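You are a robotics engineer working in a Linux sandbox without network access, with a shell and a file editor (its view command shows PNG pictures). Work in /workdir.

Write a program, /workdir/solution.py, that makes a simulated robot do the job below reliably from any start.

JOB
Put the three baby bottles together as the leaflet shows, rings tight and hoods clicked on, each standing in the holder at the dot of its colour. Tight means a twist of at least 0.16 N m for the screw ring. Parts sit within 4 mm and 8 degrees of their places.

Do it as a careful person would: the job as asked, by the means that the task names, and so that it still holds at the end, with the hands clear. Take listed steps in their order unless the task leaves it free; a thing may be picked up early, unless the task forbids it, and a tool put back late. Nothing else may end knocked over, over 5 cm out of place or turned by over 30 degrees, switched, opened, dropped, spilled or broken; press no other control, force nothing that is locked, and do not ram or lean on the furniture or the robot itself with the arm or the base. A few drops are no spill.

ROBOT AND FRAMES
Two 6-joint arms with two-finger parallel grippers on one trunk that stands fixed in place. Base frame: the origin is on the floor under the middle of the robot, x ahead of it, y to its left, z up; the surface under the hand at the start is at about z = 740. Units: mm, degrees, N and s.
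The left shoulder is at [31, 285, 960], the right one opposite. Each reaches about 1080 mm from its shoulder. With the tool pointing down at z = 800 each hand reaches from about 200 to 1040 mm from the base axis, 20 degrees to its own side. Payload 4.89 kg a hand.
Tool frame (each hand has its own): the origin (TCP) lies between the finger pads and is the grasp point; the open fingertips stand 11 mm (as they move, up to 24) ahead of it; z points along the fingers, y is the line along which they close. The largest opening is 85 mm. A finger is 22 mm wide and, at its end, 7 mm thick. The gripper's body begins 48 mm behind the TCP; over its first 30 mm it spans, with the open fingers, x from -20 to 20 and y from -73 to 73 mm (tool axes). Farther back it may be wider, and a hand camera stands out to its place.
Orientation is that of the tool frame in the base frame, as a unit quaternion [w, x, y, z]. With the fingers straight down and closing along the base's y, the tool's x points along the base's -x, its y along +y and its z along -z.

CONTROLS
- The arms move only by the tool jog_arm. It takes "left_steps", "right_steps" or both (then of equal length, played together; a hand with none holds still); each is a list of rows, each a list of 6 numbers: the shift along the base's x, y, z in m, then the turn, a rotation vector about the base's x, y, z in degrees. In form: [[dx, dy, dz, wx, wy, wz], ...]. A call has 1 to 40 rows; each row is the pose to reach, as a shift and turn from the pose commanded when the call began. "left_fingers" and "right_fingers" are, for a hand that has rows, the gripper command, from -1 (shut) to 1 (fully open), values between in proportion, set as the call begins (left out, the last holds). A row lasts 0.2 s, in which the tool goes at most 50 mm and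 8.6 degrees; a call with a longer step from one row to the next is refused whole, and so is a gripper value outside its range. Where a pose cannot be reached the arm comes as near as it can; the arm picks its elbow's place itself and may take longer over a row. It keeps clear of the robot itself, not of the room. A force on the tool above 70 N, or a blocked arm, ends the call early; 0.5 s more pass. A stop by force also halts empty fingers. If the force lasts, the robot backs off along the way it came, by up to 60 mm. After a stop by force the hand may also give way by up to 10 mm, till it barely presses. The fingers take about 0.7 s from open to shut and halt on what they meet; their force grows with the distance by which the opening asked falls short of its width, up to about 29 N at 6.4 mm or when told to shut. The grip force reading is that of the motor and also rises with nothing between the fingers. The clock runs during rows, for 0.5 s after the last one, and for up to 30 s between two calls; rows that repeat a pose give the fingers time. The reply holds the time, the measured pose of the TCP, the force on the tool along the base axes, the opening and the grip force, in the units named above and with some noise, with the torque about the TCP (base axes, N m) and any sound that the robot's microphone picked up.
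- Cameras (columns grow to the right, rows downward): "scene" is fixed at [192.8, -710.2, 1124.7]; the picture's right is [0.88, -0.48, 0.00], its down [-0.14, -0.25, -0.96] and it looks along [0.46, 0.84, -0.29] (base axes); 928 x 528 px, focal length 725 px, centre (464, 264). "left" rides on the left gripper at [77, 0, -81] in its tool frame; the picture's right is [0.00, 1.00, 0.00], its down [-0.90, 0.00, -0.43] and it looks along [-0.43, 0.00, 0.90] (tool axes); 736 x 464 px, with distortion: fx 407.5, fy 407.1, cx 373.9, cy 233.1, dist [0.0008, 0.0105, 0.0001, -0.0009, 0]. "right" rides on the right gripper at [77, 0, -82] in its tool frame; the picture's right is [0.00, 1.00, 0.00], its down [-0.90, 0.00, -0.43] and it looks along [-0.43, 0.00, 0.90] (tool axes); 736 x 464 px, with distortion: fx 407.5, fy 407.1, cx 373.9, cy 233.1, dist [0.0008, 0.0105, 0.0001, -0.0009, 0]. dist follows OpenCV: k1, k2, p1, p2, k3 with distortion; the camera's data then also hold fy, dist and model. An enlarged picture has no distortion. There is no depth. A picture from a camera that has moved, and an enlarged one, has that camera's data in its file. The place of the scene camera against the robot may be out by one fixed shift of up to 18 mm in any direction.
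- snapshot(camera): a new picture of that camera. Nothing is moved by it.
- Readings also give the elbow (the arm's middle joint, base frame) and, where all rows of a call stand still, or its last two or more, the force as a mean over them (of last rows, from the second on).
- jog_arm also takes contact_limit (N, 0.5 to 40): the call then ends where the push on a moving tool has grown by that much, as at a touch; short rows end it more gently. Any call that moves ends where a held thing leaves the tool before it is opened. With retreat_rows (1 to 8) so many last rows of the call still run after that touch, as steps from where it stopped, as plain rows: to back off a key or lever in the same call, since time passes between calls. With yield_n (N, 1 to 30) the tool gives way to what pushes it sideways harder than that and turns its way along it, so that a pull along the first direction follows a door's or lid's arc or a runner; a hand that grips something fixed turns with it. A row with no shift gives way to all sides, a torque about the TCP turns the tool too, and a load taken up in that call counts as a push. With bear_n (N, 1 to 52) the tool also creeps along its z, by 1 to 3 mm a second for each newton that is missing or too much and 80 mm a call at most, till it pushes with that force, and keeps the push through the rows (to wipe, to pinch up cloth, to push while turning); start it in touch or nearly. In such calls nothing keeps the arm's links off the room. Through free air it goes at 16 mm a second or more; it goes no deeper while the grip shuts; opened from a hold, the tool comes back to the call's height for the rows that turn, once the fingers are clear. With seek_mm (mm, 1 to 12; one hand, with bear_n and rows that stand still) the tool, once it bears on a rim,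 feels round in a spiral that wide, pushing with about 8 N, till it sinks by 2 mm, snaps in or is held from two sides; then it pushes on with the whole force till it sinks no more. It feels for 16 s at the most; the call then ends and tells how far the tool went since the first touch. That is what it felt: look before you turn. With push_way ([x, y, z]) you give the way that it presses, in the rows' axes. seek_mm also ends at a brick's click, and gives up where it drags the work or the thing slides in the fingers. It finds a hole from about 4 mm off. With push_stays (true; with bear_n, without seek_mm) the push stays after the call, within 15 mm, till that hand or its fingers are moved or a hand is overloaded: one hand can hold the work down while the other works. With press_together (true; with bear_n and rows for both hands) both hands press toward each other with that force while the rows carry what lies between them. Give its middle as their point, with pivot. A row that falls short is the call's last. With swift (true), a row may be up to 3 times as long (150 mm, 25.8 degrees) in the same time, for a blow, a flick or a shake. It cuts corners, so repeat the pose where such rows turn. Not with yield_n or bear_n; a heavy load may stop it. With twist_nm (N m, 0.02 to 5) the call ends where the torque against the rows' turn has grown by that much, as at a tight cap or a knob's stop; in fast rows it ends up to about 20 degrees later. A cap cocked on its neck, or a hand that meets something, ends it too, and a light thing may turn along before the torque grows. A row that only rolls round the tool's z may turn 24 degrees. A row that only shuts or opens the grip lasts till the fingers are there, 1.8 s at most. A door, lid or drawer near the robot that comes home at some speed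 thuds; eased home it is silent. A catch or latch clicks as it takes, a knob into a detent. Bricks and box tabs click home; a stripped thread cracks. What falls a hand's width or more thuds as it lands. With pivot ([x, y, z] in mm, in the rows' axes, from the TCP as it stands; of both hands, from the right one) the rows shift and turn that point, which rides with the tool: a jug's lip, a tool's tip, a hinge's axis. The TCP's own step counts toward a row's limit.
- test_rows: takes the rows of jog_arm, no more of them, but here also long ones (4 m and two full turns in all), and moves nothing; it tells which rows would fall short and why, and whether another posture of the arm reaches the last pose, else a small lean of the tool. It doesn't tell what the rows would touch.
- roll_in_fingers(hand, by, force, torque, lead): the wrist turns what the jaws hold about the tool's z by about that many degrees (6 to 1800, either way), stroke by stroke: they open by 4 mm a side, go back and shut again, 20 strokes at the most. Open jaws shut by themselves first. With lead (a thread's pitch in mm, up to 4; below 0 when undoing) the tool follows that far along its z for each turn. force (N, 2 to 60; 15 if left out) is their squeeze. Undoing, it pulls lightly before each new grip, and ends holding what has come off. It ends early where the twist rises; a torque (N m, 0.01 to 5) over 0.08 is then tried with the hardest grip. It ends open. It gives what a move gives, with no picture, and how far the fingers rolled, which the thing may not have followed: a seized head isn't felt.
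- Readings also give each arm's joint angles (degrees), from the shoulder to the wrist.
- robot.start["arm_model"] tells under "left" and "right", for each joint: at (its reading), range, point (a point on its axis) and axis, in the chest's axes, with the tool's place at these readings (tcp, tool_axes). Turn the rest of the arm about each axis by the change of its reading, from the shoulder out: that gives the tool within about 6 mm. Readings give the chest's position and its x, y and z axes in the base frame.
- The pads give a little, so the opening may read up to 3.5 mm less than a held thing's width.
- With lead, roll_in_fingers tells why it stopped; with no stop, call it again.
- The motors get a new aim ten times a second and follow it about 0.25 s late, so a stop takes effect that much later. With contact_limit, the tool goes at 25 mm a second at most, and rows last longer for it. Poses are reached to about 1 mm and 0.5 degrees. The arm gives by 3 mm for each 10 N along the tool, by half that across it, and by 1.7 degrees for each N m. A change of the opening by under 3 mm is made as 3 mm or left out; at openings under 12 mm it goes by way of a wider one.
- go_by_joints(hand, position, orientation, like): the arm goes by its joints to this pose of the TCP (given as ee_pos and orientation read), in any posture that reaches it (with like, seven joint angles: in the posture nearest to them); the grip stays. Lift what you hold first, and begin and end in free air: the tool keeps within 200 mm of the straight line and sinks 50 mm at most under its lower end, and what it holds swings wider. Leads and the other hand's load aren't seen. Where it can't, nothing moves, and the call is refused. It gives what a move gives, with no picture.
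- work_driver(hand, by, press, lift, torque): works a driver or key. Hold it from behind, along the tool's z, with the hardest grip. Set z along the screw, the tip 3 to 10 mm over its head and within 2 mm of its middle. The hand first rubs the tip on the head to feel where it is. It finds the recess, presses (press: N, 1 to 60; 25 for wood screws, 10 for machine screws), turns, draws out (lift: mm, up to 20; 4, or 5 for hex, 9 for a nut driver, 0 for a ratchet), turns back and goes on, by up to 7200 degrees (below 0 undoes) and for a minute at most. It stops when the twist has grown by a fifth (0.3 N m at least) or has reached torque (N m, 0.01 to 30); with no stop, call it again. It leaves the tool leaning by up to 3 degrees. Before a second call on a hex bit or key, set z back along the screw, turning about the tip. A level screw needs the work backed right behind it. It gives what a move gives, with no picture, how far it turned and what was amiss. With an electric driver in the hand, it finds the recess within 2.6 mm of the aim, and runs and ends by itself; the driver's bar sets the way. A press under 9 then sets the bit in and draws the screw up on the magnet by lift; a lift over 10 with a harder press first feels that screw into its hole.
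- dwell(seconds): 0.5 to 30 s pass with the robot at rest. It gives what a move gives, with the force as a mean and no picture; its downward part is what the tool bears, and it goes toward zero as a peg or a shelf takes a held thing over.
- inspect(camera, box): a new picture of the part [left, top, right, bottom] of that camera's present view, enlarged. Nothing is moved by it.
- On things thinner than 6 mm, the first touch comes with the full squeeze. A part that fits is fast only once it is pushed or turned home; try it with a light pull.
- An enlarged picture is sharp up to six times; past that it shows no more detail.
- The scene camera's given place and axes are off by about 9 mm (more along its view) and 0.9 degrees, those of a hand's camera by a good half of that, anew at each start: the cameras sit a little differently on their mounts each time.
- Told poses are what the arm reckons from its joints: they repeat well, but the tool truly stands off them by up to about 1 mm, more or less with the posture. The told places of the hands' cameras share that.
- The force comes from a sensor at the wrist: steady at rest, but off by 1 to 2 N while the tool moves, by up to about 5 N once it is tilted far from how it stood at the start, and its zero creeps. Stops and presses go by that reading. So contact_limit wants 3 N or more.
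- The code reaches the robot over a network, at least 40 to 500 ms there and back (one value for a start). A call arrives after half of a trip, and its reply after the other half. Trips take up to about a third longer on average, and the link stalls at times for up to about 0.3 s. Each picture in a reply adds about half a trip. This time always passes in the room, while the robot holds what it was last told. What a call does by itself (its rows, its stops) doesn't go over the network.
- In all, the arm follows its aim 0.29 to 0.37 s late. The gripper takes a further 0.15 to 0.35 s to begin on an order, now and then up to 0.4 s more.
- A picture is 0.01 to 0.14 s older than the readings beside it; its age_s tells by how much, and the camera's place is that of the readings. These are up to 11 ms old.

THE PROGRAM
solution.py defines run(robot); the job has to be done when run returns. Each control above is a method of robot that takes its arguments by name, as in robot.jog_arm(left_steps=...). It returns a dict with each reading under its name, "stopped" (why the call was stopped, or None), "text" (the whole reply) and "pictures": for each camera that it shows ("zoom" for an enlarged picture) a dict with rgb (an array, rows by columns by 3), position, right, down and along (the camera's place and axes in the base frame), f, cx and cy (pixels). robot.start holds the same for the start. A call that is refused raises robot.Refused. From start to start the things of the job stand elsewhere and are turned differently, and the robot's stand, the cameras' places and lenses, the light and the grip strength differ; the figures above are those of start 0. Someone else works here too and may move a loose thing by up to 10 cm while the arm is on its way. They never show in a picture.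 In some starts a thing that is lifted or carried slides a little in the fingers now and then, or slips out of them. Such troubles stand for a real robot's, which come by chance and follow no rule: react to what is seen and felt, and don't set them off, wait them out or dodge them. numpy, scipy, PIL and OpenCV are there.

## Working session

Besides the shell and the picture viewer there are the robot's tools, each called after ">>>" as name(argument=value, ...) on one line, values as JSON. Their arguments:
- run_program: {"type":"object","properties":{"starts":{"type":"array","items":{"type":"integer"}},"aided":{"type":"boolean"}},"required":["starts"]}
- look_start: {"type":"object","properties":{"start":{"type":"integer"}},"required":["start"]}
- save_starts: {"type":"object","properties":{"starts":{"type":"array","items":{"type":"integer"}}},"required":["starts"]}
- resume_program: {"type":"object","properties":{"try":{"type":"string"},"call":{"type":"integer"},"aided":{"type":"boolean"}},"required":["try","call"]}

Start 0 reads:
clock: 0.0
left_ee_pos: [530.2, 182.7, 1082.4]
left_orientation: [0.0, 0.0, 1.0, 0.0]
left_ft_force: [0.0, 0.0, 0.0]
left_moment: [0.0, 0.0, 0.0]
left_finger_gap: 85.0
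left_finger_force: 0.1
left_joint angles: [12.0, 2.9, 0.0, 95.9, 98.8, 90.0, 12.0]
left_elbow: [80.0, 409.0, 1383.9]
right_ee_pos: [542.1, -310.6, 1070.4]
right_orientation: [0.0, 0.0, 1.0, 0.0]
right_ft_force: [0.0, 0.0, 0.0]
right_moment: [0.0, 0.0, 0.0]
right_finger_gap: 85.0
right_finger_force: 0.1
right_joint angles: [-2.9, -1.3, 0.0, 101.9, 100.6, 90.0, -2.9]
right_elbow: [51.1, -413.0, 1384.9]
chest position: [-0.1, 0.1, 960.1]
chest axes: [[1.0, 0.0, 0.0], [0.0, 1.0, 0.0], [0.0, 0.0, 1.0]]
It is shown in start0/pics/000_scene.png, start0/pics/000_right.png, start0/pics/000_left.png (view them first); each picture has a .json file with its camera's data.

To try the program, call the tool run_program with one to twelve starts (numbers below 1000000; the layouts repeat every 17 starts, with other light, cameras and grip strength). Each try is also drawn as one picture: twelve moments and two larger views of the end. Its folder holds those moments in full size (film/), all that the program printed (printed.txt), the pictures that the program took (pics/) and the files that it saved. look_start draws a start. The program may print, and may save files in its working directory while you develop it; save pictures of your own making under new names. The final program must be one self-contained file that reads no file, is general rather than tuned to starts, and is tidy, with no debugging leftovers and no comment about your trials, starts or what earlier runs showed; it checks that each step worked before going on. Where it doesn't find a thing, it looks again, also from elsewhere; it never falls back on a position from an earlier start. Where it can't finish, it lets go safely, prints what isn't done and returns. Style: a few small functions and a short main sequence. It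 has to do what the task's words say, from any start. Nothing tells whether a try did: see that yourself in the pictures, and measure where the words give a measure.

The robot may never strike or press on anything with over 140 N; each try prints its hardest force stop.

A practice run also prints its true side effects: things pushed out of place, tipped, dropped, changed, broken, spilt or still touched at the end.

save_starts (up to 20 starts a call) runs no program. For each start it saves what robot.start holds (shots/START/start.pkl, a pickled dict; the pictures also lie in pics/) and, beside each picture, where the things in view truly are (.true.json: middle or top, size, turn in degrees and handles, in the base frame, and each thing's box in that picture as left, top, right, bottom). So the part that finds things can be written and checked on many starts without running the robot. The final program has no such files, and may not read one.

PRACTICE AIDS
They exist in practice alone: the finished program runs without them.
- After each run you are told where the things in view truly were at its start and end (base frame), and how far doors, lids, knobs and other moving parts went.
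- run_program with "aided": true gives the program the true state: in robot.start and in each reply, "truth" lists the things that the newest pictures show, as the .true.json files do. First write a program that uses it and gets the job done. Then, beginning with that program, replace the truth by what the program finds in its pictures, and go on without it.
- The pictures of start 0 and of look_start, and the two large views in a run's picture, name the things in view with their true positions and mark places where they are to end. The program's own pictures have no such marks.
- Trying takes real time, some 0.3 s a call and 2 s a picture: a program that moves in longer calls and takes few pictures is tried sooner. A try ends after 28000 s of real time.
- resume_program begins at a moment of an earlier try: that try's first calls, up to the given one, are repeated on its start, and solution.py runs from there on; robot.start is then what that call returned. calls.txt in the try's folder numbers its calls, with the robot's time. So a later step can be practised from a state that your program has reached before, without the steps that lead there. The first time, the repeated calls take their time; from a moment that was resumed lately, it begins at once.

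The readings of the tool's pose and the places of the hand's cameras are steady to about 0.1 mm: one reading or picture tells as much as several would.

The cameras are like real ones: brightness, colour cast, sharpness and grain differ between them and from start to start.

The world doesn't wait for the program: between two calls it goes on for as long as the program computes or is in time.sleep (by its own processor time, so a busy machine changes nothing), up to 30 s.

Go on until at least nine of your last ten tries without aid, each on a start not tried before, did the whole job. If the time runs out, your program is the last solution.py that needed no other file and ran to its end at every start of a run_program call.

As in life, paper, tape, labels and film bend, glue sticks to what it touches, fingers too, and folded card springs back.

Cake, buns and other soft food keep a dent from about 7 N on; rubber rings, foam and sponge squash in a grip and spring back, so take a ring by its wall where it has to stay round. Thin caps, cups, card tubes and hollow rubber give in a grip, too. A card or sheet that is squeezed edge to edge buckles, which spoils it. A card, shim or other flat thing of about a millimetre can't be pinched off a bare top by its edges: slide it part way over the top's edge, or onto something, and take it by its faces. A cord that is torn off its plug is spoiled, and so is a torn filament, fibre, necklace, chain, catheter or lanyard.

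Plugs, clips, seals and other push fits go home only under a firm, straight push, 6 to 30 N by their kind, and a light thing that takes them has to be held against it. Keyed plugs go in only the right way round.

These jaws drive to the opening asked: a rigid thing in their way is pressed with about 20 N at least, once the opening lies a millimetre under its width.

```bash
cd /workdir; ls -laR . | head -50; cat start0/pics/*.json; nproc; free -g; python3 -c "import cv2, scipy, numpy, sys; print(cv2.__version__, scipy.__version__, numpy.__version__, sys.version)"; pip list 2>/dev/null
```

```text
.:
total 16
drwxr-xr-x  4 agent agent 4096 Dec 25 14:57 .
drwxr-xr-x 22 root  root  4096 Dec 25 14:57 ..
drwxr-xr-x  2 agent agent 4096 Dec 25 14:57 pics
drwxr-xr-x  3 agent agent 4096 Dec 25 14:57 start0

./pics:
total 8
drwxr-xr-x 2 agent agent 4096 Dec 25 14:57 .
drwxr-xr-x 4 agent agent 4096 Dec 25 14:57 ..

./start0:
total 12
drwxr-xr-x 3 agent agent 4096 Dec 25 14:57 .
drwxr-xr-x 4 agent agent 4096 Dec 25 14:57 ..
drwxr-xr-x 2 agent agent 4096 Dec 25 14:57 pics

./start0/pics:
total 1576
drwxr-xr-x 2 agent agent   4096 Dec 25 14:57 .
drwxr-xr-x 3 agent agent   4096 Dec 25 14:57 ..
-rw-r--r-- 1 agent agent    271 Jan  1  1970 000_left.json
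-rw-r--r-- 1 agent agent 500830 Jan  1  1970 000_left.png
-rw-r--r-- 1 agent agent    273 Jan  1  1970 000_right.json
-rw-r--r-- 1 agent agent 365597 Jan  1  1970 000_right.png
-rw-r--r-- 1 agent agent    197 Jan  1  1970 000_scene.json
-rw-r--r-- 1 agent agent 718666 Jan  1  1970 000_scene.png
{"position": [452.8, 182.8, 1164.2], "right": [0.0013, 1.0, -0.0018], "down": [0.9023, -0.0004, 0.431], "along": [0.431, -0.0021, -0.9023], "f": 407.5, "cx": 373.9, "cy": 233.1, "fy": 407.1, "dist": [0.0008, 0.0105, 0.0001, -0.0009, 0], "model": "radial", "age_s": 0.101}{"position": [465.2, -310.0, 1152.1], "right": [0.0011, 1.0, -0.0018], "down": [0.9026, -0.0003, 0.4305], "along": [0.4305, -0.0022, -0.9026], "f": 407.5, "cx": 373.9, "cy": 233.1, "fy": 407.1, "dist": [0.0008, 0.0105, 0.0001, -0.0009, 0], "model": "radial", "age_s": 0.11}{"position": [192.8, -710.2, 1124.7], "right": [0.8765, -0.4814, 0.0], "down": [-0.1398, -0.2546, -0.9569], "along": [0.4606, 0.8387, -0.2904], "f": 725.3, "cx": 464.0, "cy": 264.0, "age_s": 0.106}2
               total        used        free      shared  buff/cache   available
Mem:               3           0           3           0           0           3
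Swap:              0           0           0
4.12.0 1.16.1 2.3.5 3.13.15 (main, Aug  5 2026, 12:25:43) [GCC 15.3.0]
```

View /workdir/start0/pics/000_scene.png

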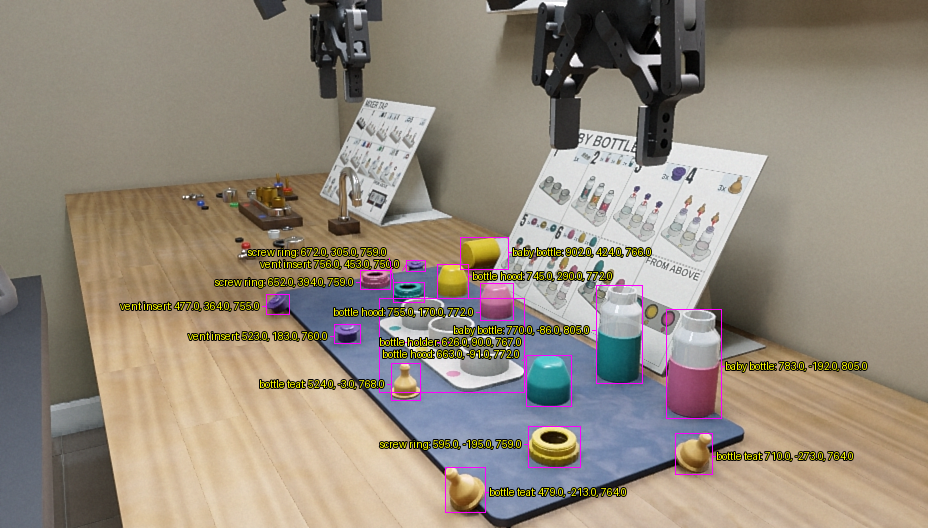

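View /workdir/start0/pics/000_right.png

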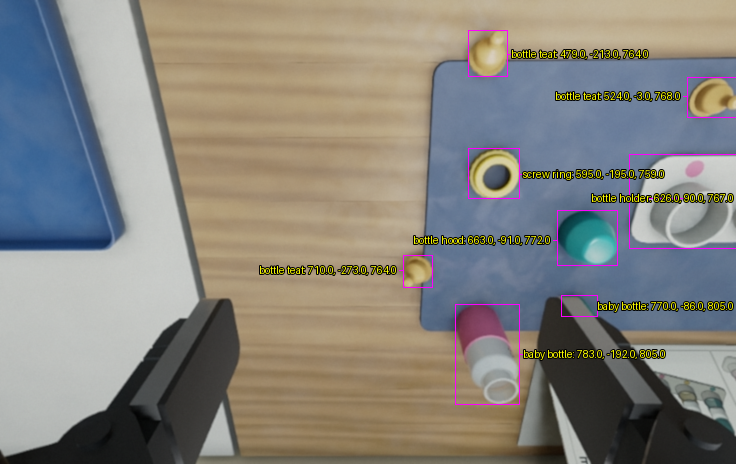

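View /workdir/start0/pics/000_left.png

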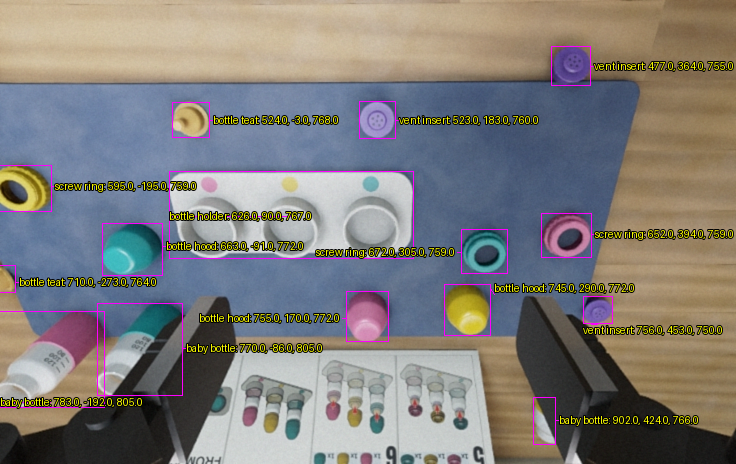

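>>> save_starts(starts=[0,1,2,3,4,5,6,7,8,9,10,11,12,13,14,15,16])

```text
shots/0: start.pkl, pics/000_scene.true.json, pics/000_right.true.json, pics/000_left.true.json
shots/1: start.pkl, pics/000_scene.true.json, pics/000_right.true.json, pics/000_left.true.json
shots/2: start.pkl, pics/000_scene.true.json, pics/000_right.true.json, pics/000_left.true.json
shots/3: start.pkl, pics/000_scene.true.json, pics/000_right.true.json, pics/000_left.true.json
shots/4: start.pkl, pics/000_scene.true.json, pics/000_right.true.json, pics/000_left.true.json
shots/5: start.pkl, pics/000_scene.true.json, pics/000_right.true.json, pics/000_left.true.json
shots/6: start.pkl, pics/000_scene.true.json, pics/000_right.true.json, pics/000_left.true.json
shots/7: start.pkl, pics/000_scene.true.json, pics/000_right.true.json, pics/000_left.true.json
shots/8: start.pkl, pics/000_scene.true.json, pics/000_right.true.json, pics/000_left.true.json
shots/9: start.pkl, pics/000_scene.true.json, pics/000_right.true.json, pics/000_left.true.json
shots/10: start.pkl, pics/000_scene.true.json, pics/000_right.true.json, pics/000_left.true.json
shots/11: start.pkl, pics/000_scene.true.json, pics/000_right.true.json, pics/000_left.true.json
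shots/12: start.pkl, pics/000_scene.true.json, pics/000_right.true.json, pics/000_left.true.json
shots/13: start.pkl, pics/000_scene.true.json, pics/000_right.true.json, pics/000_left.true.json
shots/14: start.pkl, pics/000_scene.true.json, pics/000_right.true.json, pics/000_left.true.json
shots/15: start.pkl, pics/000_scene.true.json, pics/000_right.true.json, pics/000_left.true.json
shots/16: start.pkl, pics/000_scene.true.json, pics/000_right.true.json, pics/000_left.true.json
```

```bash
cd /workdir; cat > solution.py <<'EOF'
import numpy as np
from PIL import Image
def run(robot):
    for k,v in robot.start.items():
        if k!='pictures': print(k, v)
    for i,b in enumerate([[490,110,790,390],[520,125,660,225],[630,140,770,240],[490,200,630,300],[600,240,740,340]]):
        r=robot.inspect(camera='scene',box=b)
        print(r['text'])
EOF
```

```text
(no output)
```

>>> run_program(starts=[0], aided=true)

```text
start 0: the program ran to its end; ended at 2 s after 5 calls; force stops 0; side effects: none; picture: runs/002_start0/film.png
truly, at the start (base frame, mm): bottle holder middle [626.0, 90.0, 767.0], turned -90.0 degrees; baby bottle middle [770.0, -86.0, 805.0], turned -132.0 degrees; vent insert middle [756.0, 453.0, 750.0], turned -101.0 degrees; bottle teat middle [479.0, -213.0, 764.0], turned 156.0 degrees; baby bottle middle [902.0, 424.0, 766.0], turned -90.0 degrees; vent insert middle [477.0, 364.0, 755.0], turned -49.0 degrees; bottle teat middle [524.0, -3.0, 768.0], turned -111.0 degrees; baby bottle middle [783.0, -192.0, 805.0], turned -153.0 degrees; vent insert middle [523.0, 183.0, 760.0], turned 25.0 degrees; bottle teat middle [710.0, -273.0, 764.0], turned -101.0 degrees; screw ring middle [672.0, 305.0, 759.0],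 turned -52.0 degrees; bottle hood middle [663.0, -91.0, 772.0], turned 25.0 degrees; screw ring middle [595.0, -195.0, 759.0], turned 28.0 degrees; bottle hood middle [745.0, 290.0, 772.0], turned -90.0 degrees; screw ring middle [652.0, 394.0, 759.0], turned -104.0 degrees; bottle hood middle [755.0, 170.0, 772.0], turned 81.0 degrees
truly, at the end (base frame, mm): bottle holder middle [626.0, 90.0, 767.0], turned -90.0 degrees; baby bottle middle [770.0, -86.0, 805.0], turned -132.0 degrees; vent insert middle [756.0, 453.0, 750.0], turned -101.0 degrees; bottle teat middle [479.0, -213.0, 764.0], turned 156.0 degrees; baby bottle middle [902.0, 424.0, 766.0], turned -90.0 degrees; vent insert middle [477.0, 364.0, 755.0], turned -49.0 degrees; bottle teat middle [524.0, -3.0, 768.0], turned -111.0 degrees; baby bottle middle [783.0, -192.0, 805.0], turned -153.0 degrees; vent insert middle [523.0, 183.0, 760.0], turned 25.0 degrees; bottle teat middle [710.0, -273.0, 764.0], turned -101.0 degrees; screw ring middle [672.0, 305.0, 759.0], turned -52.0 degrees; bottle hood middle [663.0, -91.0, 772.0], turned 25.0 degrees; screw ring middle [595.0, -195.0, 759.0], turned 28.0 degrees; bottle hood middle [745.0, 290.0, 772.0], turned -90.0 degrees; screw ring middle [652.0, 394.0, 759.0], turned -104.0 degrees; bottle hood middle [755.0, 170.0, 772.0], turned 81.0 degrees
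ilt': 26, 'foot_top_z': [739.0, 788.0]}, {'name': 'screw ring', 'centre': [672.0, 305.0, 759.0], 'size': [50.0, 50.0, 18.0], 'yaw': -52.0, 'tilt': 0, 'foot_top_z': [750.0, 768.0]}, {'name': 'bottle hood', 'centre': [663.0, -91.0, 772.0], 'size': [50.0, 50.0, 45.0], 'yaw': 25.0, 'tilt': 0, 'foot_top_z': [750.0, 795.0]}, {'name': 'screw ring', 'centre': [595.0, -195.0, 759.0], 'size': [50.0, 50.0, 18.0], 'yaw': 28.0, 'tilt': 0, 'foot_top_z': [750.0, 768.0]}, {'name': 'bottle hood', 'centre': [745.0, 290.0, 772.0], 'size': [50.0, 50.0, 45.0], 'yaw': -90.0, 'tilt': 0, 'foot_top_z': [750.0, 795.0]}, {'name': 'screw ring', 'centre': [652.0, 394.0, 759.0], 'size': [50.0, 50.0, 18.0], 'yaw': -104.0, 'tilt': 0, 'foot_top_z': [750.0, 768.0]}, {'name': 'bottle hood', 'centre': [755.0, 170.0, 772.0], 'size': [50.0, 50.0, 45.0], 'yaw': 81.0, 'tilt': 0, 'foot_top_z': [750.0, 795.0]}]
arm_model {'left': {'at': [12.05, 2.94, 0.0, 95.86, 98.83, 89.99, 12.04], 'range': [[-170.0, 170.0], [-95.0, 112.0], [0.0, 0.0], [2.0, 164.0], [-66.0, 273.0], [-170.0, 170.0], [-175.0, 175.0]], 'point': [[60.0, 420.0, 0.0], [31.2, 285.0, 0.0], [31.2, 285.0, 0.0], [79.9, 408.6, 424.4], [458.7, 327.7, 364.4], [432.2, 203.5, 364.4], [530.1, 182.6, 264.5]], 'axis': [[0.0, 0.0, -1.0], [0.2087, 0.978, 0.0], [0.0, 0.0, 0.0], [0.2087, 0.978, 0.0], [-0.2087, -0.978, 0.0], [0.978, -0.2087, 0.0004], [-0.0004, 0.0002, 1.0]], 'slides': [False, False, False, False, False, False, False], 'tcp': [530.1, 182.6, 122.4], 'tool_axes': [[-1.0, 0.0001, -0.0004], [0.0001, 1.0, -0.0002], [0.0004, -0.0002, -1.0]]}, 'right': {'at': [-2.95, -1.29, 0.0, 101.93, 100.63, 90.0, -2.94], 'range': [[-170.0, 170.0], [-95.0, 112.0], [0.0, 0.0], [2.0, 164.0], [-66.0, 273.0], [-170.0, 170.0], [-175.0, 175.0]], 'point': [[60.0, -420.0, 0.0], [67.1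, -282.2, 0.0], [67.1, -282.2, 0.0], [50.8, -412.5, 424.9], [435.6, -432.3, 352.5], [442.1, -305.5, 352.5], [541.9, -310.6, 252.5]], 'axis': [[0.0, 0.0, 1.0], [0.0514, 0.9987, 0.0], [0.0, 0.0, 0.0], [0.0514, 0.9987, 0.0], [-0.0514, -0.9987, 0.0], [-0.9987, 0.0514, 0.0002], [-0.0002, 0.0, -1.0]], 'slides': [False, False, False, False, False, False, False], 'tcp': [541.9, -310.6, 110.4], 'tool_axes': [[-1.0, 0.0, 0.0002], [0.0, 1.0, 0.0], [-0.0002, 0.0, -1.0]]}}
1.89 times; it has an f, cx and cy of its own
5.28 times; it has an f, cx and cy of its own
5.28 times; it has an f, cx and cy of its own
5.28 times; it has an f, cx and cy of its own
5.28 times; it has an f, cx and cy of its own
```

```bash
cd /workdir; ls -R runs | head -50; cat runs/002_start0/printed.txt | cut -c1-6000; cat runs/002_start0/calls.txt; cat shots/0/pics/000_scene.true.json
```

```text
runs:
002_start0

runs/002_start0:
calls.txt
film
film.png
pics
printed.txt
solution.py

runs/002_start0/film:
00_0s.png
01_0s.png
02_0s.png
03_0s.png
04_0s.png
05_0s.png
06_2s.png
07_2s.png
08_2s.png
09_2s.png
10_2s.png
11_2s.png

runs/002_start0/pics:
000_left.json
000_left.png
000_right.json
000_right.png
000_scene.json
000_scene.png
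001_zoom.json
001_zoom.png
002_zoom.json
002_zoom.png
003_zoom.json
003_zoom.png
004_zoom.json
004_zoom.png
005_zoom.json
005_zoom.png
stopped None
text clock: 0.0
left_ee_pos: [530.2, 182.7, 1082.4]
left_orientation: [0.0, 0.0, 1.0, 0.0]
left_ft_force: [0.0, 0.0, 0.0]
left_moment: [0.0, 0.0, 0.0]
left_finger_gap: 85.0
left_finger_force: 0.1
left_joint angles: [12.0, 2.9, 0.0, 95.9, 98.8, 90.0, 12.0]
left_elbow: [80.0, 409.0, 1383.9]
right_ee_pos: [542.1, -310.6, 1070.4]
right_orientation: [0.0, 0.0, 1.0, 0.0]
right_ft_force: [0.0, 0.0, 0.0]
right_moment: [0.0, 0.0, 0.0]
right_finger_gap: 85.0
right_finger_force: 0.1
right_joint angles: [-2.9, -1.3, 0.0, 101.9, 100.6, 90.0, -2.9]
right_elbow: [51.1, -413.0, 1384.9]
chest position: [-0.1, 0.1, 960.1]
chest axes: [[1.0, 0.0, 0.0], [0.0, 1.0, 0.0], [0.0, 0.0, 1.0]]
clock 0.0
left_ee_pos [530.2, 182.7, 1082.4]
left_orientation [0.0, 0.0, 1.0, 0.0]
left_ft_force [0.0, 0.0, 0.0]
left_moment [0.0, 0.0, 0.0]
left_finger_gap 85.0
left_finger_force 0.1
left_joint angles [12.0, 2.9, 0.0, 95.9, 98.8, 90.0, 12.0]
left_elbow [80.0, 409.0, 1383.9]
right_ee_pos [542.1, -310.6, 1070.4]
right_orientation [0.0, 0.0, 1.0, 0.0]
right_ft_force [0.0, 0.0, 0.0]
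right_moment [0.0, 0.0, 0.0]
right_finger_gap 85.0
right_finger_force 0.1
right_joint angles [-2.9, -1.3, 0.0, 101.9, 100.6, 90.0, -2.9]
right_elbow [51.1, -413.0, 1384.9]
chest position [-0.1, 0.1, 960.1]
chest axes [[1.0, 0.0, 0.0], [0.0, 1.0, 0.0], [0.0, 0.0, 1.0]]
truth [{'name': 'bottle holder', 'centre': [626.0, 90.0, 767.0], 'size': [262.0, 96.0, 34.0], 'yaw': -90.0, 'tilt': 0, 'foot_top_z': [750.0, 784.0]}, {'name': 'baby bottle', 'centre': [770.0, -86.0, 805.0], 'size': [52.0, 52.0, 110.0], 'yaw': -132.0, 'tilt': 0, 'foot_top_z': [750.0, 860.0]}, {'name': 'vent insert', 'centre': [756.0, 453.0, 750.0], 'size': [34.0, 34.0, 20.0], 'yaw': -101.0, 'tilt': 0, 'foot_top_z': [740.0, 760.0]}, {'name': 'bottle teat', 'centre': [479.0, -213.0, 764.0], 'size': [34.0, 34.0, 36.0], 'yaw': 156.0, 'tilt': 32, 'foot_top_z': [737.0, 791.0]}, {'name': 'baby bottle', 'centre': [902.0, 424.0, 766.0], 'size': [52.0, 52.0, 110.0], 'yaw': -90.0, 'tilt': 90, 'foot_top_z': [732.0, 800.0]}, {'name': 'vent insert', 'centre': [477.0, 364.0, 755.0], 'size': [34.0, 34.0, 20.0], 'yaw': -49.0, 'tilt': 29, 'foot_top_z': [734.0, 775.0]}, {'name': 'bottle teat', 'centre': [524.0, -3.0, 768.0], 'size': [34.0, 34.0, 36.0], 'yaw': -111.0, 'tilt': 0, 'foot_top_z': [750.0, 786.0]}, {'name': 'baby bottle', 'centre': [783.0, -192.0, 805.0], 'size': [52.0, 52.0, 110.0], 'yaw': -153.0, 'tilt': 0, 'foot_top_z': [750.0, 860.0]}, {'name': 'vent insert', 'centre': [523.0, 183.0, 760.0], 'size': [34.0, 34.0, 20.0], 'yaw': 25.0, 'tilt': 0, 'foot_top_z': [750.0, 770.0]}, {'name': 'bottle teat', 'centre': [710.0, -273.0, 764.0], 'size': [34.0, 34.0, 36.0], 'yaw': -101.0, 'tilt': 26, 'foot_top_z': [739.0, 788.0]}, {'name': 'screw ring', 'centre': [672.0, 305.0, 759.0], 'size': [50.0, 50.0, 18.0], 'yaw': -52.0, 'tilt':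 0, 'foot_top_z': [750.0, 768.0]}, {'name': 'bottle hood', 'centre': [663.0, -91.0, 772.0], 'size': [50.0, 50.0, 45.0], 'yaw': 25.0, 'tilt': 0, 'foot_top_z': [750.0, 795.0]}, {'name': 'screw ring', 'centre': [595.0, -195.0, 759.0], 'size': [50.0, 50.0, 18.0], 'yaw': 28.0, 'tilt': 0, 'foot_top_z': [750.0, 768.0]}, {'name': 'bottle hood', 'centre': [745.0, 290.0, 772.0], 'size': [50.0, 50.0, 45.0], 'yaw': -90.0, 'tilt': 0, 'foot_top_z': [750.0, 795.0]}, {'name': 'screw ring', 'centre': [652.0, 394.0, 759.0], 'size': [50.0, 50.0, 18.0], 'yaw': -104.0, 'tilt': 0, 'foot_top_z': [750.0, 768.0]}, {'name': 'bottle hood', 'centre': [755.0, 170.0, 772.0], 'size': [50.0, 50.0, 45.0], 'yaw': 81.0, 'tilt': 0, 'foot_top_z': [750.0, 795.0]}]
arm_model {'left': {'at': [12.05, 2.94, 0.0, 95.86, 98.83, 89.99, 12.04], 'range': [[-170.0, 170.0], [-95.0, 112.0], [0.0, 0.0], [2.0, 164.0], [-66.0, 273.0], [-170.0, 170.0], [-175.0, 175.0]], 'point': [[60.0, 420.0, 0.0], [31.2, 285.0, 0.0], [31.2, 285.0, 0.0], [79.9, 408.6, 424.4], [458.7, 327.7, 364.4], [432.2, 203.5, 364.4], [530.1, 182.6, 264.5]], 'axis': [[0.0, 0.0, -1.0], [0.2087, 0.978, 0.0], [0.0, 0.0, 0.0], [0.2087, 0.978, 0.0], [-0.2087, -0.978, 0.0], [0.978, -0.2087, 0.0004], [-0.0004, 0.0002, 1.0]], 'slides': [False, False, False, False, False, False, False], 'tcp': [530.1, 182.6, 122.4], 'tool_axes': [[-1.0, 0.0001, -0.0004], [0.0001, 1.0, -0.0002], [0.0004, -0.0002, -1.0]]}, 'right': {'at': [-2.95, -1.29, 0.0, 101.93, 100.63, 90.0, -2.94], 'range': [[-170.0, 170.0], [-95.0, 112.0], [0.0, 0.0], [2.0, 164.0], [-66.0, 273.0], [-170.0, 170.0], [-175.0, 175.0]], 'point': [[60.0, -420.0, 0.0], [67.1, -282.2, 0.0], [67.1, -282.2, 0.0], [50.8, -412.5, 424.9], [435.6, -432.3, 352.5], [442.1, -305.5, 352.5], [541.9, -310.6, 252.5]], 'axis': [[0.0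, 0.0, 1.0], [0.0514, 0.9987, 0.0], [0.0, 0.0, 0.0], [0.0514, 0.9987, 0.0], [-0.0514, -0.9987, 0.0], [-0.9987, 0.0514, 0.0002], [-0.0002, 0.0, -1.0]], 'slides': [False, False, False, False, False, False, False], 'tcp': [541.9, -310.6, 110.4], 'tool_axes': [[-1.0, 0.0, 0.0002], [0.0, 1.0, 0.0], [-0.0002, 0.0, -1.0]]}}
1.89 times; it has an f, cx and cy of its own
5.28 times; it has an f, cx and cy of its own
5.28 times; it has an f, cx and cy of its own
5.28 times; it has an f, cx and cy of its own
5.28 times; it has an f, cx and cy of its own
1 0.2 s inspect
2 0.7 s inspect
3 1.1 s inspect
4 1.6 s inspect
5 2.1 s inspect
{"time_s": 0.0, "things": [{"name": "bottle holder", "centre": [626.0, 90.0, 767.0], "size": [262.0, 96.0, 34.0], "yaw": -90.0, "tilt": 0, "foot_top_z": [750.0, 784.0], "box": [379, 298, 524, 392]}, {"name": "baby bottle", "centre": [770.0, -86.0, 805.0], "size": [52.0, 52.0, 110.0], "yaw": -132.0, "tilt": 0, "foot_top_z": [750.0, 860.0], "box": [596, 285, 642, 383]}, {"name": "vent insert", "centre": [756.0, 453.0, 750.0], "size": [34.0, 34.0, 20.0], "yaw": -101.0, "tilt": 0, "foot_top_z": [740.0, 760.0], "box": [406, 260, 425, 271]}, {"name": "bottle teat", "centre": [479.0, -213.0, 764.0], "size": [34.0, 34.0, 36.0], "yaw": 156.0, "tilt": 32, "foot_top_z": [737.0, 791.0], "box": [445, 467, 485, 512]}, {"name": "baby bottle", "centre": [902.0, 424.0, 766.0], "size": [52.0, 52.0, 110.0], "yaw": -90.0, "tilt": 90, "foot_top_z": [732.0, 800.0], "box": [460, 237, 508, 269]}, {"name": "vent insert", "centre": [477.0, 364.0, 755.0], "size": [34.0, 34.0, 20.0], "yaw": -49.0, "tilt": 29, "foot_top_z": [734.0, 775.0], "box": [266, 294, 289, 314]}, {"name": "bottle teat", "centre": [524.0, -3.0, 768.0], "size": [34.0, 34.0, 36.0], "yaw": -111.0, "tilt": 0, "foot_top_z":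 [750.0, 786.0], "box": [391, 363, 420, 400]}, {"name": "baby bottle", "centre": [783.0, -192.0, 805.0], "size": [52.0, 52.0, 110.0], "yaw": -153.0, "tilt": 0, "foot_top_z": [750.0, 860.0], "box": [666, 309, 721, 418]}, {"name": "vent insert", "centre": [523.0, 183.0, 760.0], "size": [34.0, 34.0, 20.0], "yaw": 25.0, "tilt": 0, "foot_top_z": [750.0, 770.0], "box": [334, 324, 360, 343]}, {"name": "bottle teat", "centre": [710.0, -273.0, 764.0], "size": [34.0, 34.0, 36.0], "yaw": -101.0, "tilt": 26, "foot_top_z": [739.0, 788.0], "box": [675, 433, 712, 474]}, {"name": "screw ring", "centre": [672.0, 305.0, 759.0], "size": [50.0, 50.0, 18.0], "yaw": -52.0, "tilt": 0, "foot_top_z": [750.0, 768.0], "box": [393, 282, 424, 302]}, {"name": "bottle hood", "centre": [663.0, -91.0, 772.0], "size": [50.0, 50.0, 45.0], "yaw": 25.0, "tilt": 0, "foot_top_z": [750.0, 795.0], "box": [526, 355, 571, 406]}, {"name": "screw ring", "centre": [595.0, -195.0, 759.0], "size": [50.0, 50.0, 18.0], "yaw": 28.0, "tilt": 0, "foot_top_z": [750.0, 768.0], "box": [528, 426, 580, 467]}, {"name": "bottle hood", "centre": [745.0, 290.0, 772.0], "size": [50.0, 50.0, 45.0], "yaw": -90.0, "tilt": 0, "foot_top_z": [750.0, 795.0], "box": [437, 264, 468, 298]}, {"name": "screw ring", "centre": [652.0, 394.0, 759.0], "size": [50.0, 50.0, 18.0], "yaw": -104.0, "tilt": 0, "foot_top_z": [750.0, 768.0], "box": [360, 270, 390, 289]}, {"name": "bottle hood", "centre": [755.0, 170.0, 772.0], "size": [50.0, 50.0, 45.0], "yaw": 81.0, "tilt": 0, "foot_top_z": [750.0, 795.0], "box": [480, 283, 513, 320]}]}
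```

View /workdir/runs/002_start0/pics/001_zoom.png

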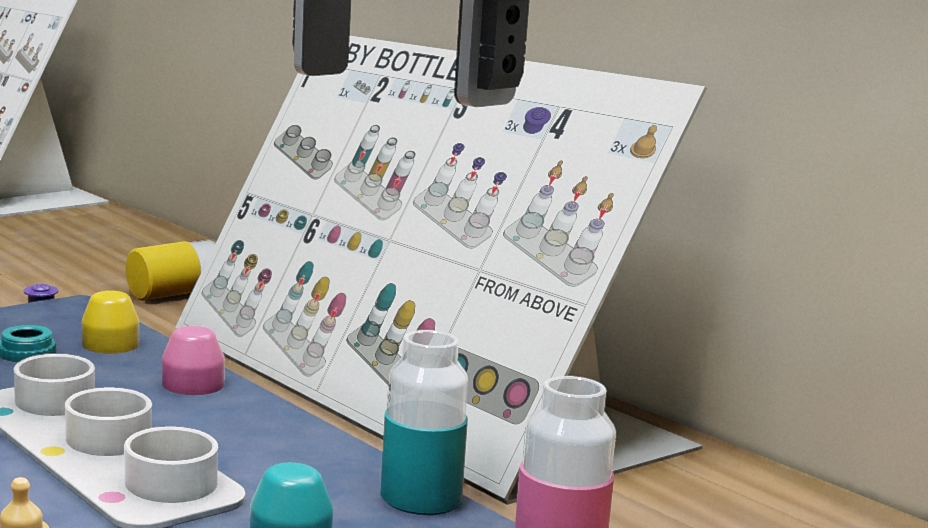

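```bash
cd /workdir; cat > /tmp/m.py <<'EOF'
import json,glob
for s in range(17):
    T={}
    for c in ['scene','left','right']:
        for t in json.load(open(f'shots/{s}/pics/000_{c}.true.json'))['things']:
            T[(t['name'],tuple(t['centre']))]=t
    print('--',s,len(T))
    for k in sorted(T):
        t=T[k]
        if t['tilt']>0 or 'holder' in t['name'] or 'baby' in t['name'] or not any(n in t['name'] for n in ['vent','teat','ring','hood']): print('   ',t['name'],t['centre'],t['size'],t['yaw'],t['tilt'],t['foot_top_z'])
EOF
python3 /tmp/m.py
```

```text
-- 0 16
    baby bottle [770.0, -86.0, 805.0] [52.0, 52.0, 110.0] -132.0 0 [750.0, 860.0]
    baby bottle [783.0, -192.0, 805.0] [52.0, 52.0, 110.0] -153.0 0 [750.0, 860.0]
    baby bottle [902.0, 424.0, 766.0] [52.0, 52.0, 110.0] -90.0 90 [732.0, 800.0]
    bottle holder [626.0, 90.0, 767.0] [262.0, 96.0, 34.0] -90.0 0 [750.0, 784.0]
    bottle teat [479.0, -213.0, 764.0] [34.0, 34.0, 36.0] 156.0 32 [737.0, 791.0]
    bottle teat [710.0, -273.0, 764.0] [34.0, 34.0, 36.0] -101.0 26 [739.0, 788.0]
    vent insert [477.0, 364.0, 755.0] [34.0, 34.0, 20.0] -49.0 29 [734.0, 775.0]
-- 1 16
    baby bottle [763.0, 346.0, 805.0] [52.0, 52.0, 110.0] -69.0 0 [750.0, 860.0]
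    baby bottle [782.0, -92.0, 805.0] [52.0, 52.0, 110.0] -80.0 0 [750.0, 860.0]
    baby bottle [895.0, -226.0, 765.0] [52.0, 52.0, 110.0] 93.0 90 [733.0, 797.0]
    bottle holder [619.0, 34.0, 767.0] [262.0, 96.0, 34.0] -89.0 0 [750.0, 784.0]
    bottle teat [477.0, -251.0, 764.0] [34.0, 34.0, 36.0] 71.0 32 [737.0, 791.0]
    screw ring [673.0, -319.0, 758.0] [50.0, 50.0, 18.0] -86.0 23 [739.0, 777.0]
-- 2 16
    baby bottle [728.0, 487.0, 805.0] [52.0, 52.0, 110.0] 98.0 0 [750.0, 860.0]
    baby bottle [779.0, -117.0, 805.0] [52.0, 52.0, 110.0] 151.0 0 [750.0, 860.0]
    baby bottle [781.0, -28.0, 805.0] [52.0, 52.0, 110.0] -132.0 0 [750.0, 860.0]
    bottle holder [626.0, 140.0, 767.0] [262.0, 96.0, 34.0] -90.0 0 [750.0, 784.0]
    bottle teat [484.0, -208.0, 764.0] [34.0, 34.0, 36.0] -55.0 27 [739.0, 788.0]
    bottle teat [554.0, -225.0, 763.0] [34.0, 34.0, 36.0] 18.0 24 [738.0, 789.0]
    vent insert [479.0, 434.0, 755.0] [34.0, 34.0, 20.0] 115.0 34 [734.0, 776.0]
-- 3 16
    baby bottle [835.0, -61.0, 805.0] [52.0, 52.0, 110.0] 4.0 0 [750.0, 860.0]
    baby bottle [836.0, -170.0, 805.0] [52.0, 52.0, 110.0] -62.0 0 [750.0, 860.0]
    baby bottle [953.0, 471.0, 766.0] [52.0, 52.0, 110.0] 99.0 90 [737.0, 795.0]
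    bottle holder [728.0, 110.0, 767.0] [262.0, 96.0, 34.0] 13.0 0 [750.0, 784.0]
-- 4 16
    baby bottle [814.0, 457.0, 805.0] [52.0, 52.0, 110.0] 108.0 0 [750.0, 860.0]
    baby bottle [818.0, -196.0, 805.0] [52.0, 52.0, 110.0] -40.0 0 [750.0, 860.0]
    baby bottle [823.0, -44.0, 805.0] [52.0, 52.0, 110.0] -135.0 0 [750.0, 860.0]
    bottle holder [718.0, 74.0, 767.0] [262.0, 96.0, 34.0] 2.0 0 [750.0, 784.0]
    screw ring [688.0, -222.0, 756.0] [50.0, 50.0, 18.0] 79.0 17 [738.0, 773.0]
    vent insert [590.0, 502.0, 755.0] [34.0, 34.0, 20.0] 69.0 32 [735.0, 775.0]
-- 5 16
    baby bottle [772.0, -182.0, 805.0] [52.0, 52.0, 110.0] 87.0 0 [750.0, 860.0]
    baby bottle [784.0, -38.0, 805.0] [52.0, 52.0, 110.0] 14.0 0 [750.0, 860.0]
    baby bottle [944.0, 378.0, 766.0] [52.0, 52.0, 110.0] 92.0 90 [729.0, 802.0]
    bottle holder [676.0, 140.0, 767.0] [262.0, 96.0, 34.0] -90.0 0 [750.0, 784.0]
    bottle teat [568.0, -221.0, 764.0] [34.0, 34.0, 36.0] -7.0 33 [739.0, 790.0]
    screw ring [660.0, -217.0, 757.0] [50.0, 50.0, 18.0] 6.0 21 [739.0, 775.0]
    vent insert [528.0, 455.0, 755.0] [34.0, 34.0, 20.0] 11.0 33 [736.0, 774.0]
-- 6 16
    baby bottle [780.0, 420.0, 805.0] [52.0, 52.0, 110.0] -115.0 0 [750.0, 860.0]
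    baby bottle [783.0, -146.0, 805.0] [52.0, 52.0, 110.0] 20.0 0 [750.0, 860.0]
    baby bottle [785.0, -5.0, 805.0] [52.0, 52.0, 110.0] 56.0 0 [750.0, 860.0]
    bottle holder [626.0, 90.0, 767.0] [262.0, 96.0, 34.0] -90.0 0 [750.0, 784.0]
    bottle teat [479.0, -82.0, 764.0] [34.0, 34.0, 36.0] 21.0 34 [737.0, 791.0]
    bottle teat [817.0, -217.0, 763.0] [34.0, 34.0, 36.0] 148.0 20 [738.0, 788.0]
    vent insert [619.0, 460.0, 755.0] [34.0, 34.0, 20.0] 26.0 74 [729.0, 780.0]
-- 7 16
    baby bottle [776.0, -42.0, 805.0] [52.0, 52.0, 110.0] -115.0 0 [750.0, 860.0]
    baby bottle [787.0, 468.0, 805.0] [52.0, 52.0, 110.0] -120.0 0 [750.0, 860.0]
    baby bottle [952.0, -148.0, 766.0] [52.0, 52.0, 110.0] -105.0 90 [729.0, 803.0]
    bottle holder [673.0, 140.0, 767.0] [262.0, 96.0, 34.0] -91.0 0 [750.0, 784.0]
-- 8 16
    baby bottle [767.0, -32.0, 805.0] [52.0, 52.0, 110.0] -98.0 0 [750.0, 860.0]
    baby bottle [801.0, -129.0, 805.0] [52.0, 52.0, 110.0] -43.0 0 [750.0, 860.0]
    baby bottle [825.0, 473.0, 805.0] [52.0, 52.0, 110.0] 52.0 0 [750.0, 860.0]
    bottle holder [677.0, 151.0, 767.0] [262.0, 96.0, 34.0] -92.0 0 [750.0, 784.0]
    bottle teat [550.0, -212.0, 763.0] [34.0, 34.0, 36.0] 133.0 20 [737.0, 788.0]
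-- 9 16
    baby bottle [738.0, 4.0, 805.0] [52.0, 52.0, 110.0] -34.0 0 [750.0, 860.0]
    baby bottle [761.0, 456.0, 805.0] [52.0, 52.0, 110.0] 163.0 0 [750.0, 860.0]
    baby bottle [773.0, -137.0, 805.0] [52.0, 52.0, 110.0] -26.0 0 [750.0, 860.0]
    bottle holder [623.0, 147.0, 767.0] [262.0, 96.0, 34.0] -91.0 0 [750.0, 784.0]
    bottle teat [726.0, -218.0, 763.0] [34.0, 34.0, 36.0] -168.0 24 [738.0, 788.0]
    vent insert [467.0, 298.0, 755.0] [34.0, 34.0, 20.0] -83.0 74 [729.0, 780.0]
    vent insert [478.0, 440.0, 754.0] [34.0, 34.0, 20.0] -165.0 28 [736.0, 773.0]
-- 10 16
    baby bottle [841.0, 427.0, 805.0] [52.0, 52.0, 110.0] -71.0 0 [750.0, 860.0]
    baby bottle [856.0, -43.0, 805.0] [52.0, 52.0, 110.0] -73.0 0 [750.0, 860.0]
    baby bottle [882.0, -172.0, 805.0] [52.0, 52.0, 110.0] 171.0 0 [750.0, 860.0]
    bottle holder [729.0, 75.0, 767.0] [262.0, 96.0, 34.0] -87.0 0 [750.0, 784.0]
    bottle teat [588.0, -114.0, 764.0] [34.0, 34.0, 36.0] -102.0 28 [738.0, 789.0]
-- 11 16
    baby bottle [740.0, -205.0, 805.0] [52.0, 52.0, 110.0] 64.0 0 [750.0, 860.0]
    baby bottle [772.0, -64.0, 805.0] [52.0, 52.0, 110.0] -64.0 0 [750.0, 860.0]
    baby bottle [831.0, 430.0, 805.0] [52.0, 52.0, 110.0] -94.0 0 [750.0, 860.0]
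    bottle holder [714.0, 71.0, 767.0] [262.0, 96.0, 34.0] -174.0 0 [750.0, 784.0]
    bottle teat [864.0, -186.0, 763.0] [34.0, 34.0, 36.0] 142.0 25 [737.0, 790.0]
    screw ring [659.0, -217.0, 757.0] [50.0, 50.0, 18.0] 74.0 21 [737.0, 777.0]
    vent insert [528.0, 393.0, 755.0] [34.0, 34.0, 20.0] -65.0 32 [734.0, 776.0]
-- 12 16
    baby bottle [761.0, 431.0, 805.0] [52.0, 52.0, 110.0] -135.0 0 [750.0, 860.0]
    baby bottle [830.0, -30.0, 805.0] [52.0, 52.0, 110.0] -58.0 0 [750.0, 860.0]
    baby bottle [839.0, -293.0, 765.0] [52.0, 52.0, 110.0] -178.0 90 [733.0, 797.0]
    bottle holder [675.0, 138.0, 767.0] [262.0, 96.0, 34.0] -88.0 0 [750.0, 784.0]
    screw ring [690.0, -216.0, 758.0] [50.0, 50.0, 18.0] -52.0 24 [736.0, 781.0]
    vent insert [530.0, 492.0, 755.0] [34.0, 34.0, 20.0] -46.0 32 [735.0, 774.0]
-- 13 16
    baby bottle [853.0, 39.0, 805.0] [52.0, 52.0, 110.0] -55.0 0 [750.0, 860.0]
    baby bottle [880.0, -120.0, 805.0] [52.0, 52.0, 110.0] 134.0 0 [750.0, 860.0]
    baby bottle [923.0, 571.0, 765.0] [52.0, 52.0, 110.0] 161.0 90 [733.0, 797.0]
    bottle holder [726.0, 132.0, 767.0] [262.0, 96.0, 34.0] -90.0 0 [750.0, 784.0]
    bottle teat [571.0, 13.0, 763.0] [34.0, 34.0, 36.0] 89.0 20 [740.0, 785.0]
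-- 14 16
    baby bottle [790.0, -121.0, 805.0] [52.0, 52.0, 110.0] -136.0 0 [750.0, 860.0]
    baby bottle [805.0, 359.0, 805.0] [52.0, 52.0, 110.0] 5.0 0 [750.0, 860.0]
    baby bottle [821.0, -293.0, 805.0] [52.0, 52.0, 110.0] 37.0 0 [750.0, 860.0]
    bottle holder [676.0, 40.0, 767.0] [262.0, 96.0, 34.0] -90.0 0 [750.0, 784.0]
    bottle teat [523.0, -289.0, 763.0] [34.0, 34.0, 36.0] -82.0 20 [739.0, 786.0]
    vent insert [576.0, 413.0, 755.0] [34.0, 34.0, 20.0] 0.0 74 [733.0, 777.0]
-- 15 16
    baby bottle [738.0, -179.0, 805.0] [52.0, 52.0, 110.0] -141.0 0 [750.0, 860.0]
    baby bottle [773.0, -84.0, 805.0] [52.0, 52.0, 110.0] -50.0 0 [750.0, 860.0]
    baby bottle [774.0, 437.0, 805.0] [52.0, 52.0, 110.0] -164.0 0 [750.0, 860.0]
    bottle holder [621.0, 86.0, 767.0] [262.0, 96.0, 34.0] -88.0 0 [750.0, 784.0]
    bottle teat [476.0, -107.0, 763.0] [34.0, 34.0, 36.0] 75.0 21 [738.0, 787.0]
    bottle teat [786.0, -270.0, 764.0] [34.0, 34.0, 36.0] 157.0 30 [737.0, 791.0]
-- 16 16
    baby bottle [773.0, -86.0, 805.0] [52.0, 52.0, 110.0] 60.0 0 [750.0, 860.0]
    baby bottle [795.0, -201.0, 805.0] [52.0, 52.0, 110.0] -70.0 0 [750.0, 860.0]
    baby bottle [893.0, 442.0, 766.0] [52.0, 52.0, 110.0] -99.0 90 [729.0, 803.0]
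    bottle holder [626.0, 90.0, 767.0] [262.0, 96.0, 34.0] -90.0 0 [750.0, 784.0]
```

```bash
cd /workdir; cat > /tmp/mont.py <<'EOF'
import cv2,numpy as np,pickle
for g,ss in enumerate([[0,1,2,3],[4,5,6,7],[8,9,10,11],[12,13,14,15],[16]]):
    rows=[]
    for s in ss:
        P=pickle.load(open(f'shots/{s}/start.pkl','rb'))['pictures']
        ims=[cv2.resize(P[c]['rgb'],(int(P[c]['rgb'].shape[1]*400/P[c]['rgb'].shape[0]),400),interpolation=cv2.INTER_AREA) for c in ['scene','right','left']]
        r=np.hstack(ims)[:,:,::-1].copy()
        cv2.putText(r,str(s),(10,30),0,1,(0,0,255),2)
        rows.append(r)
    cv2.imwrite(f'/tmp/mont{g}.jpg',np.vstack(rows),[cv2.IMWRITE_JPEG_QUALITY,90])
EOF
python3 /tmp/mont.py
```

```text
(no output)
```

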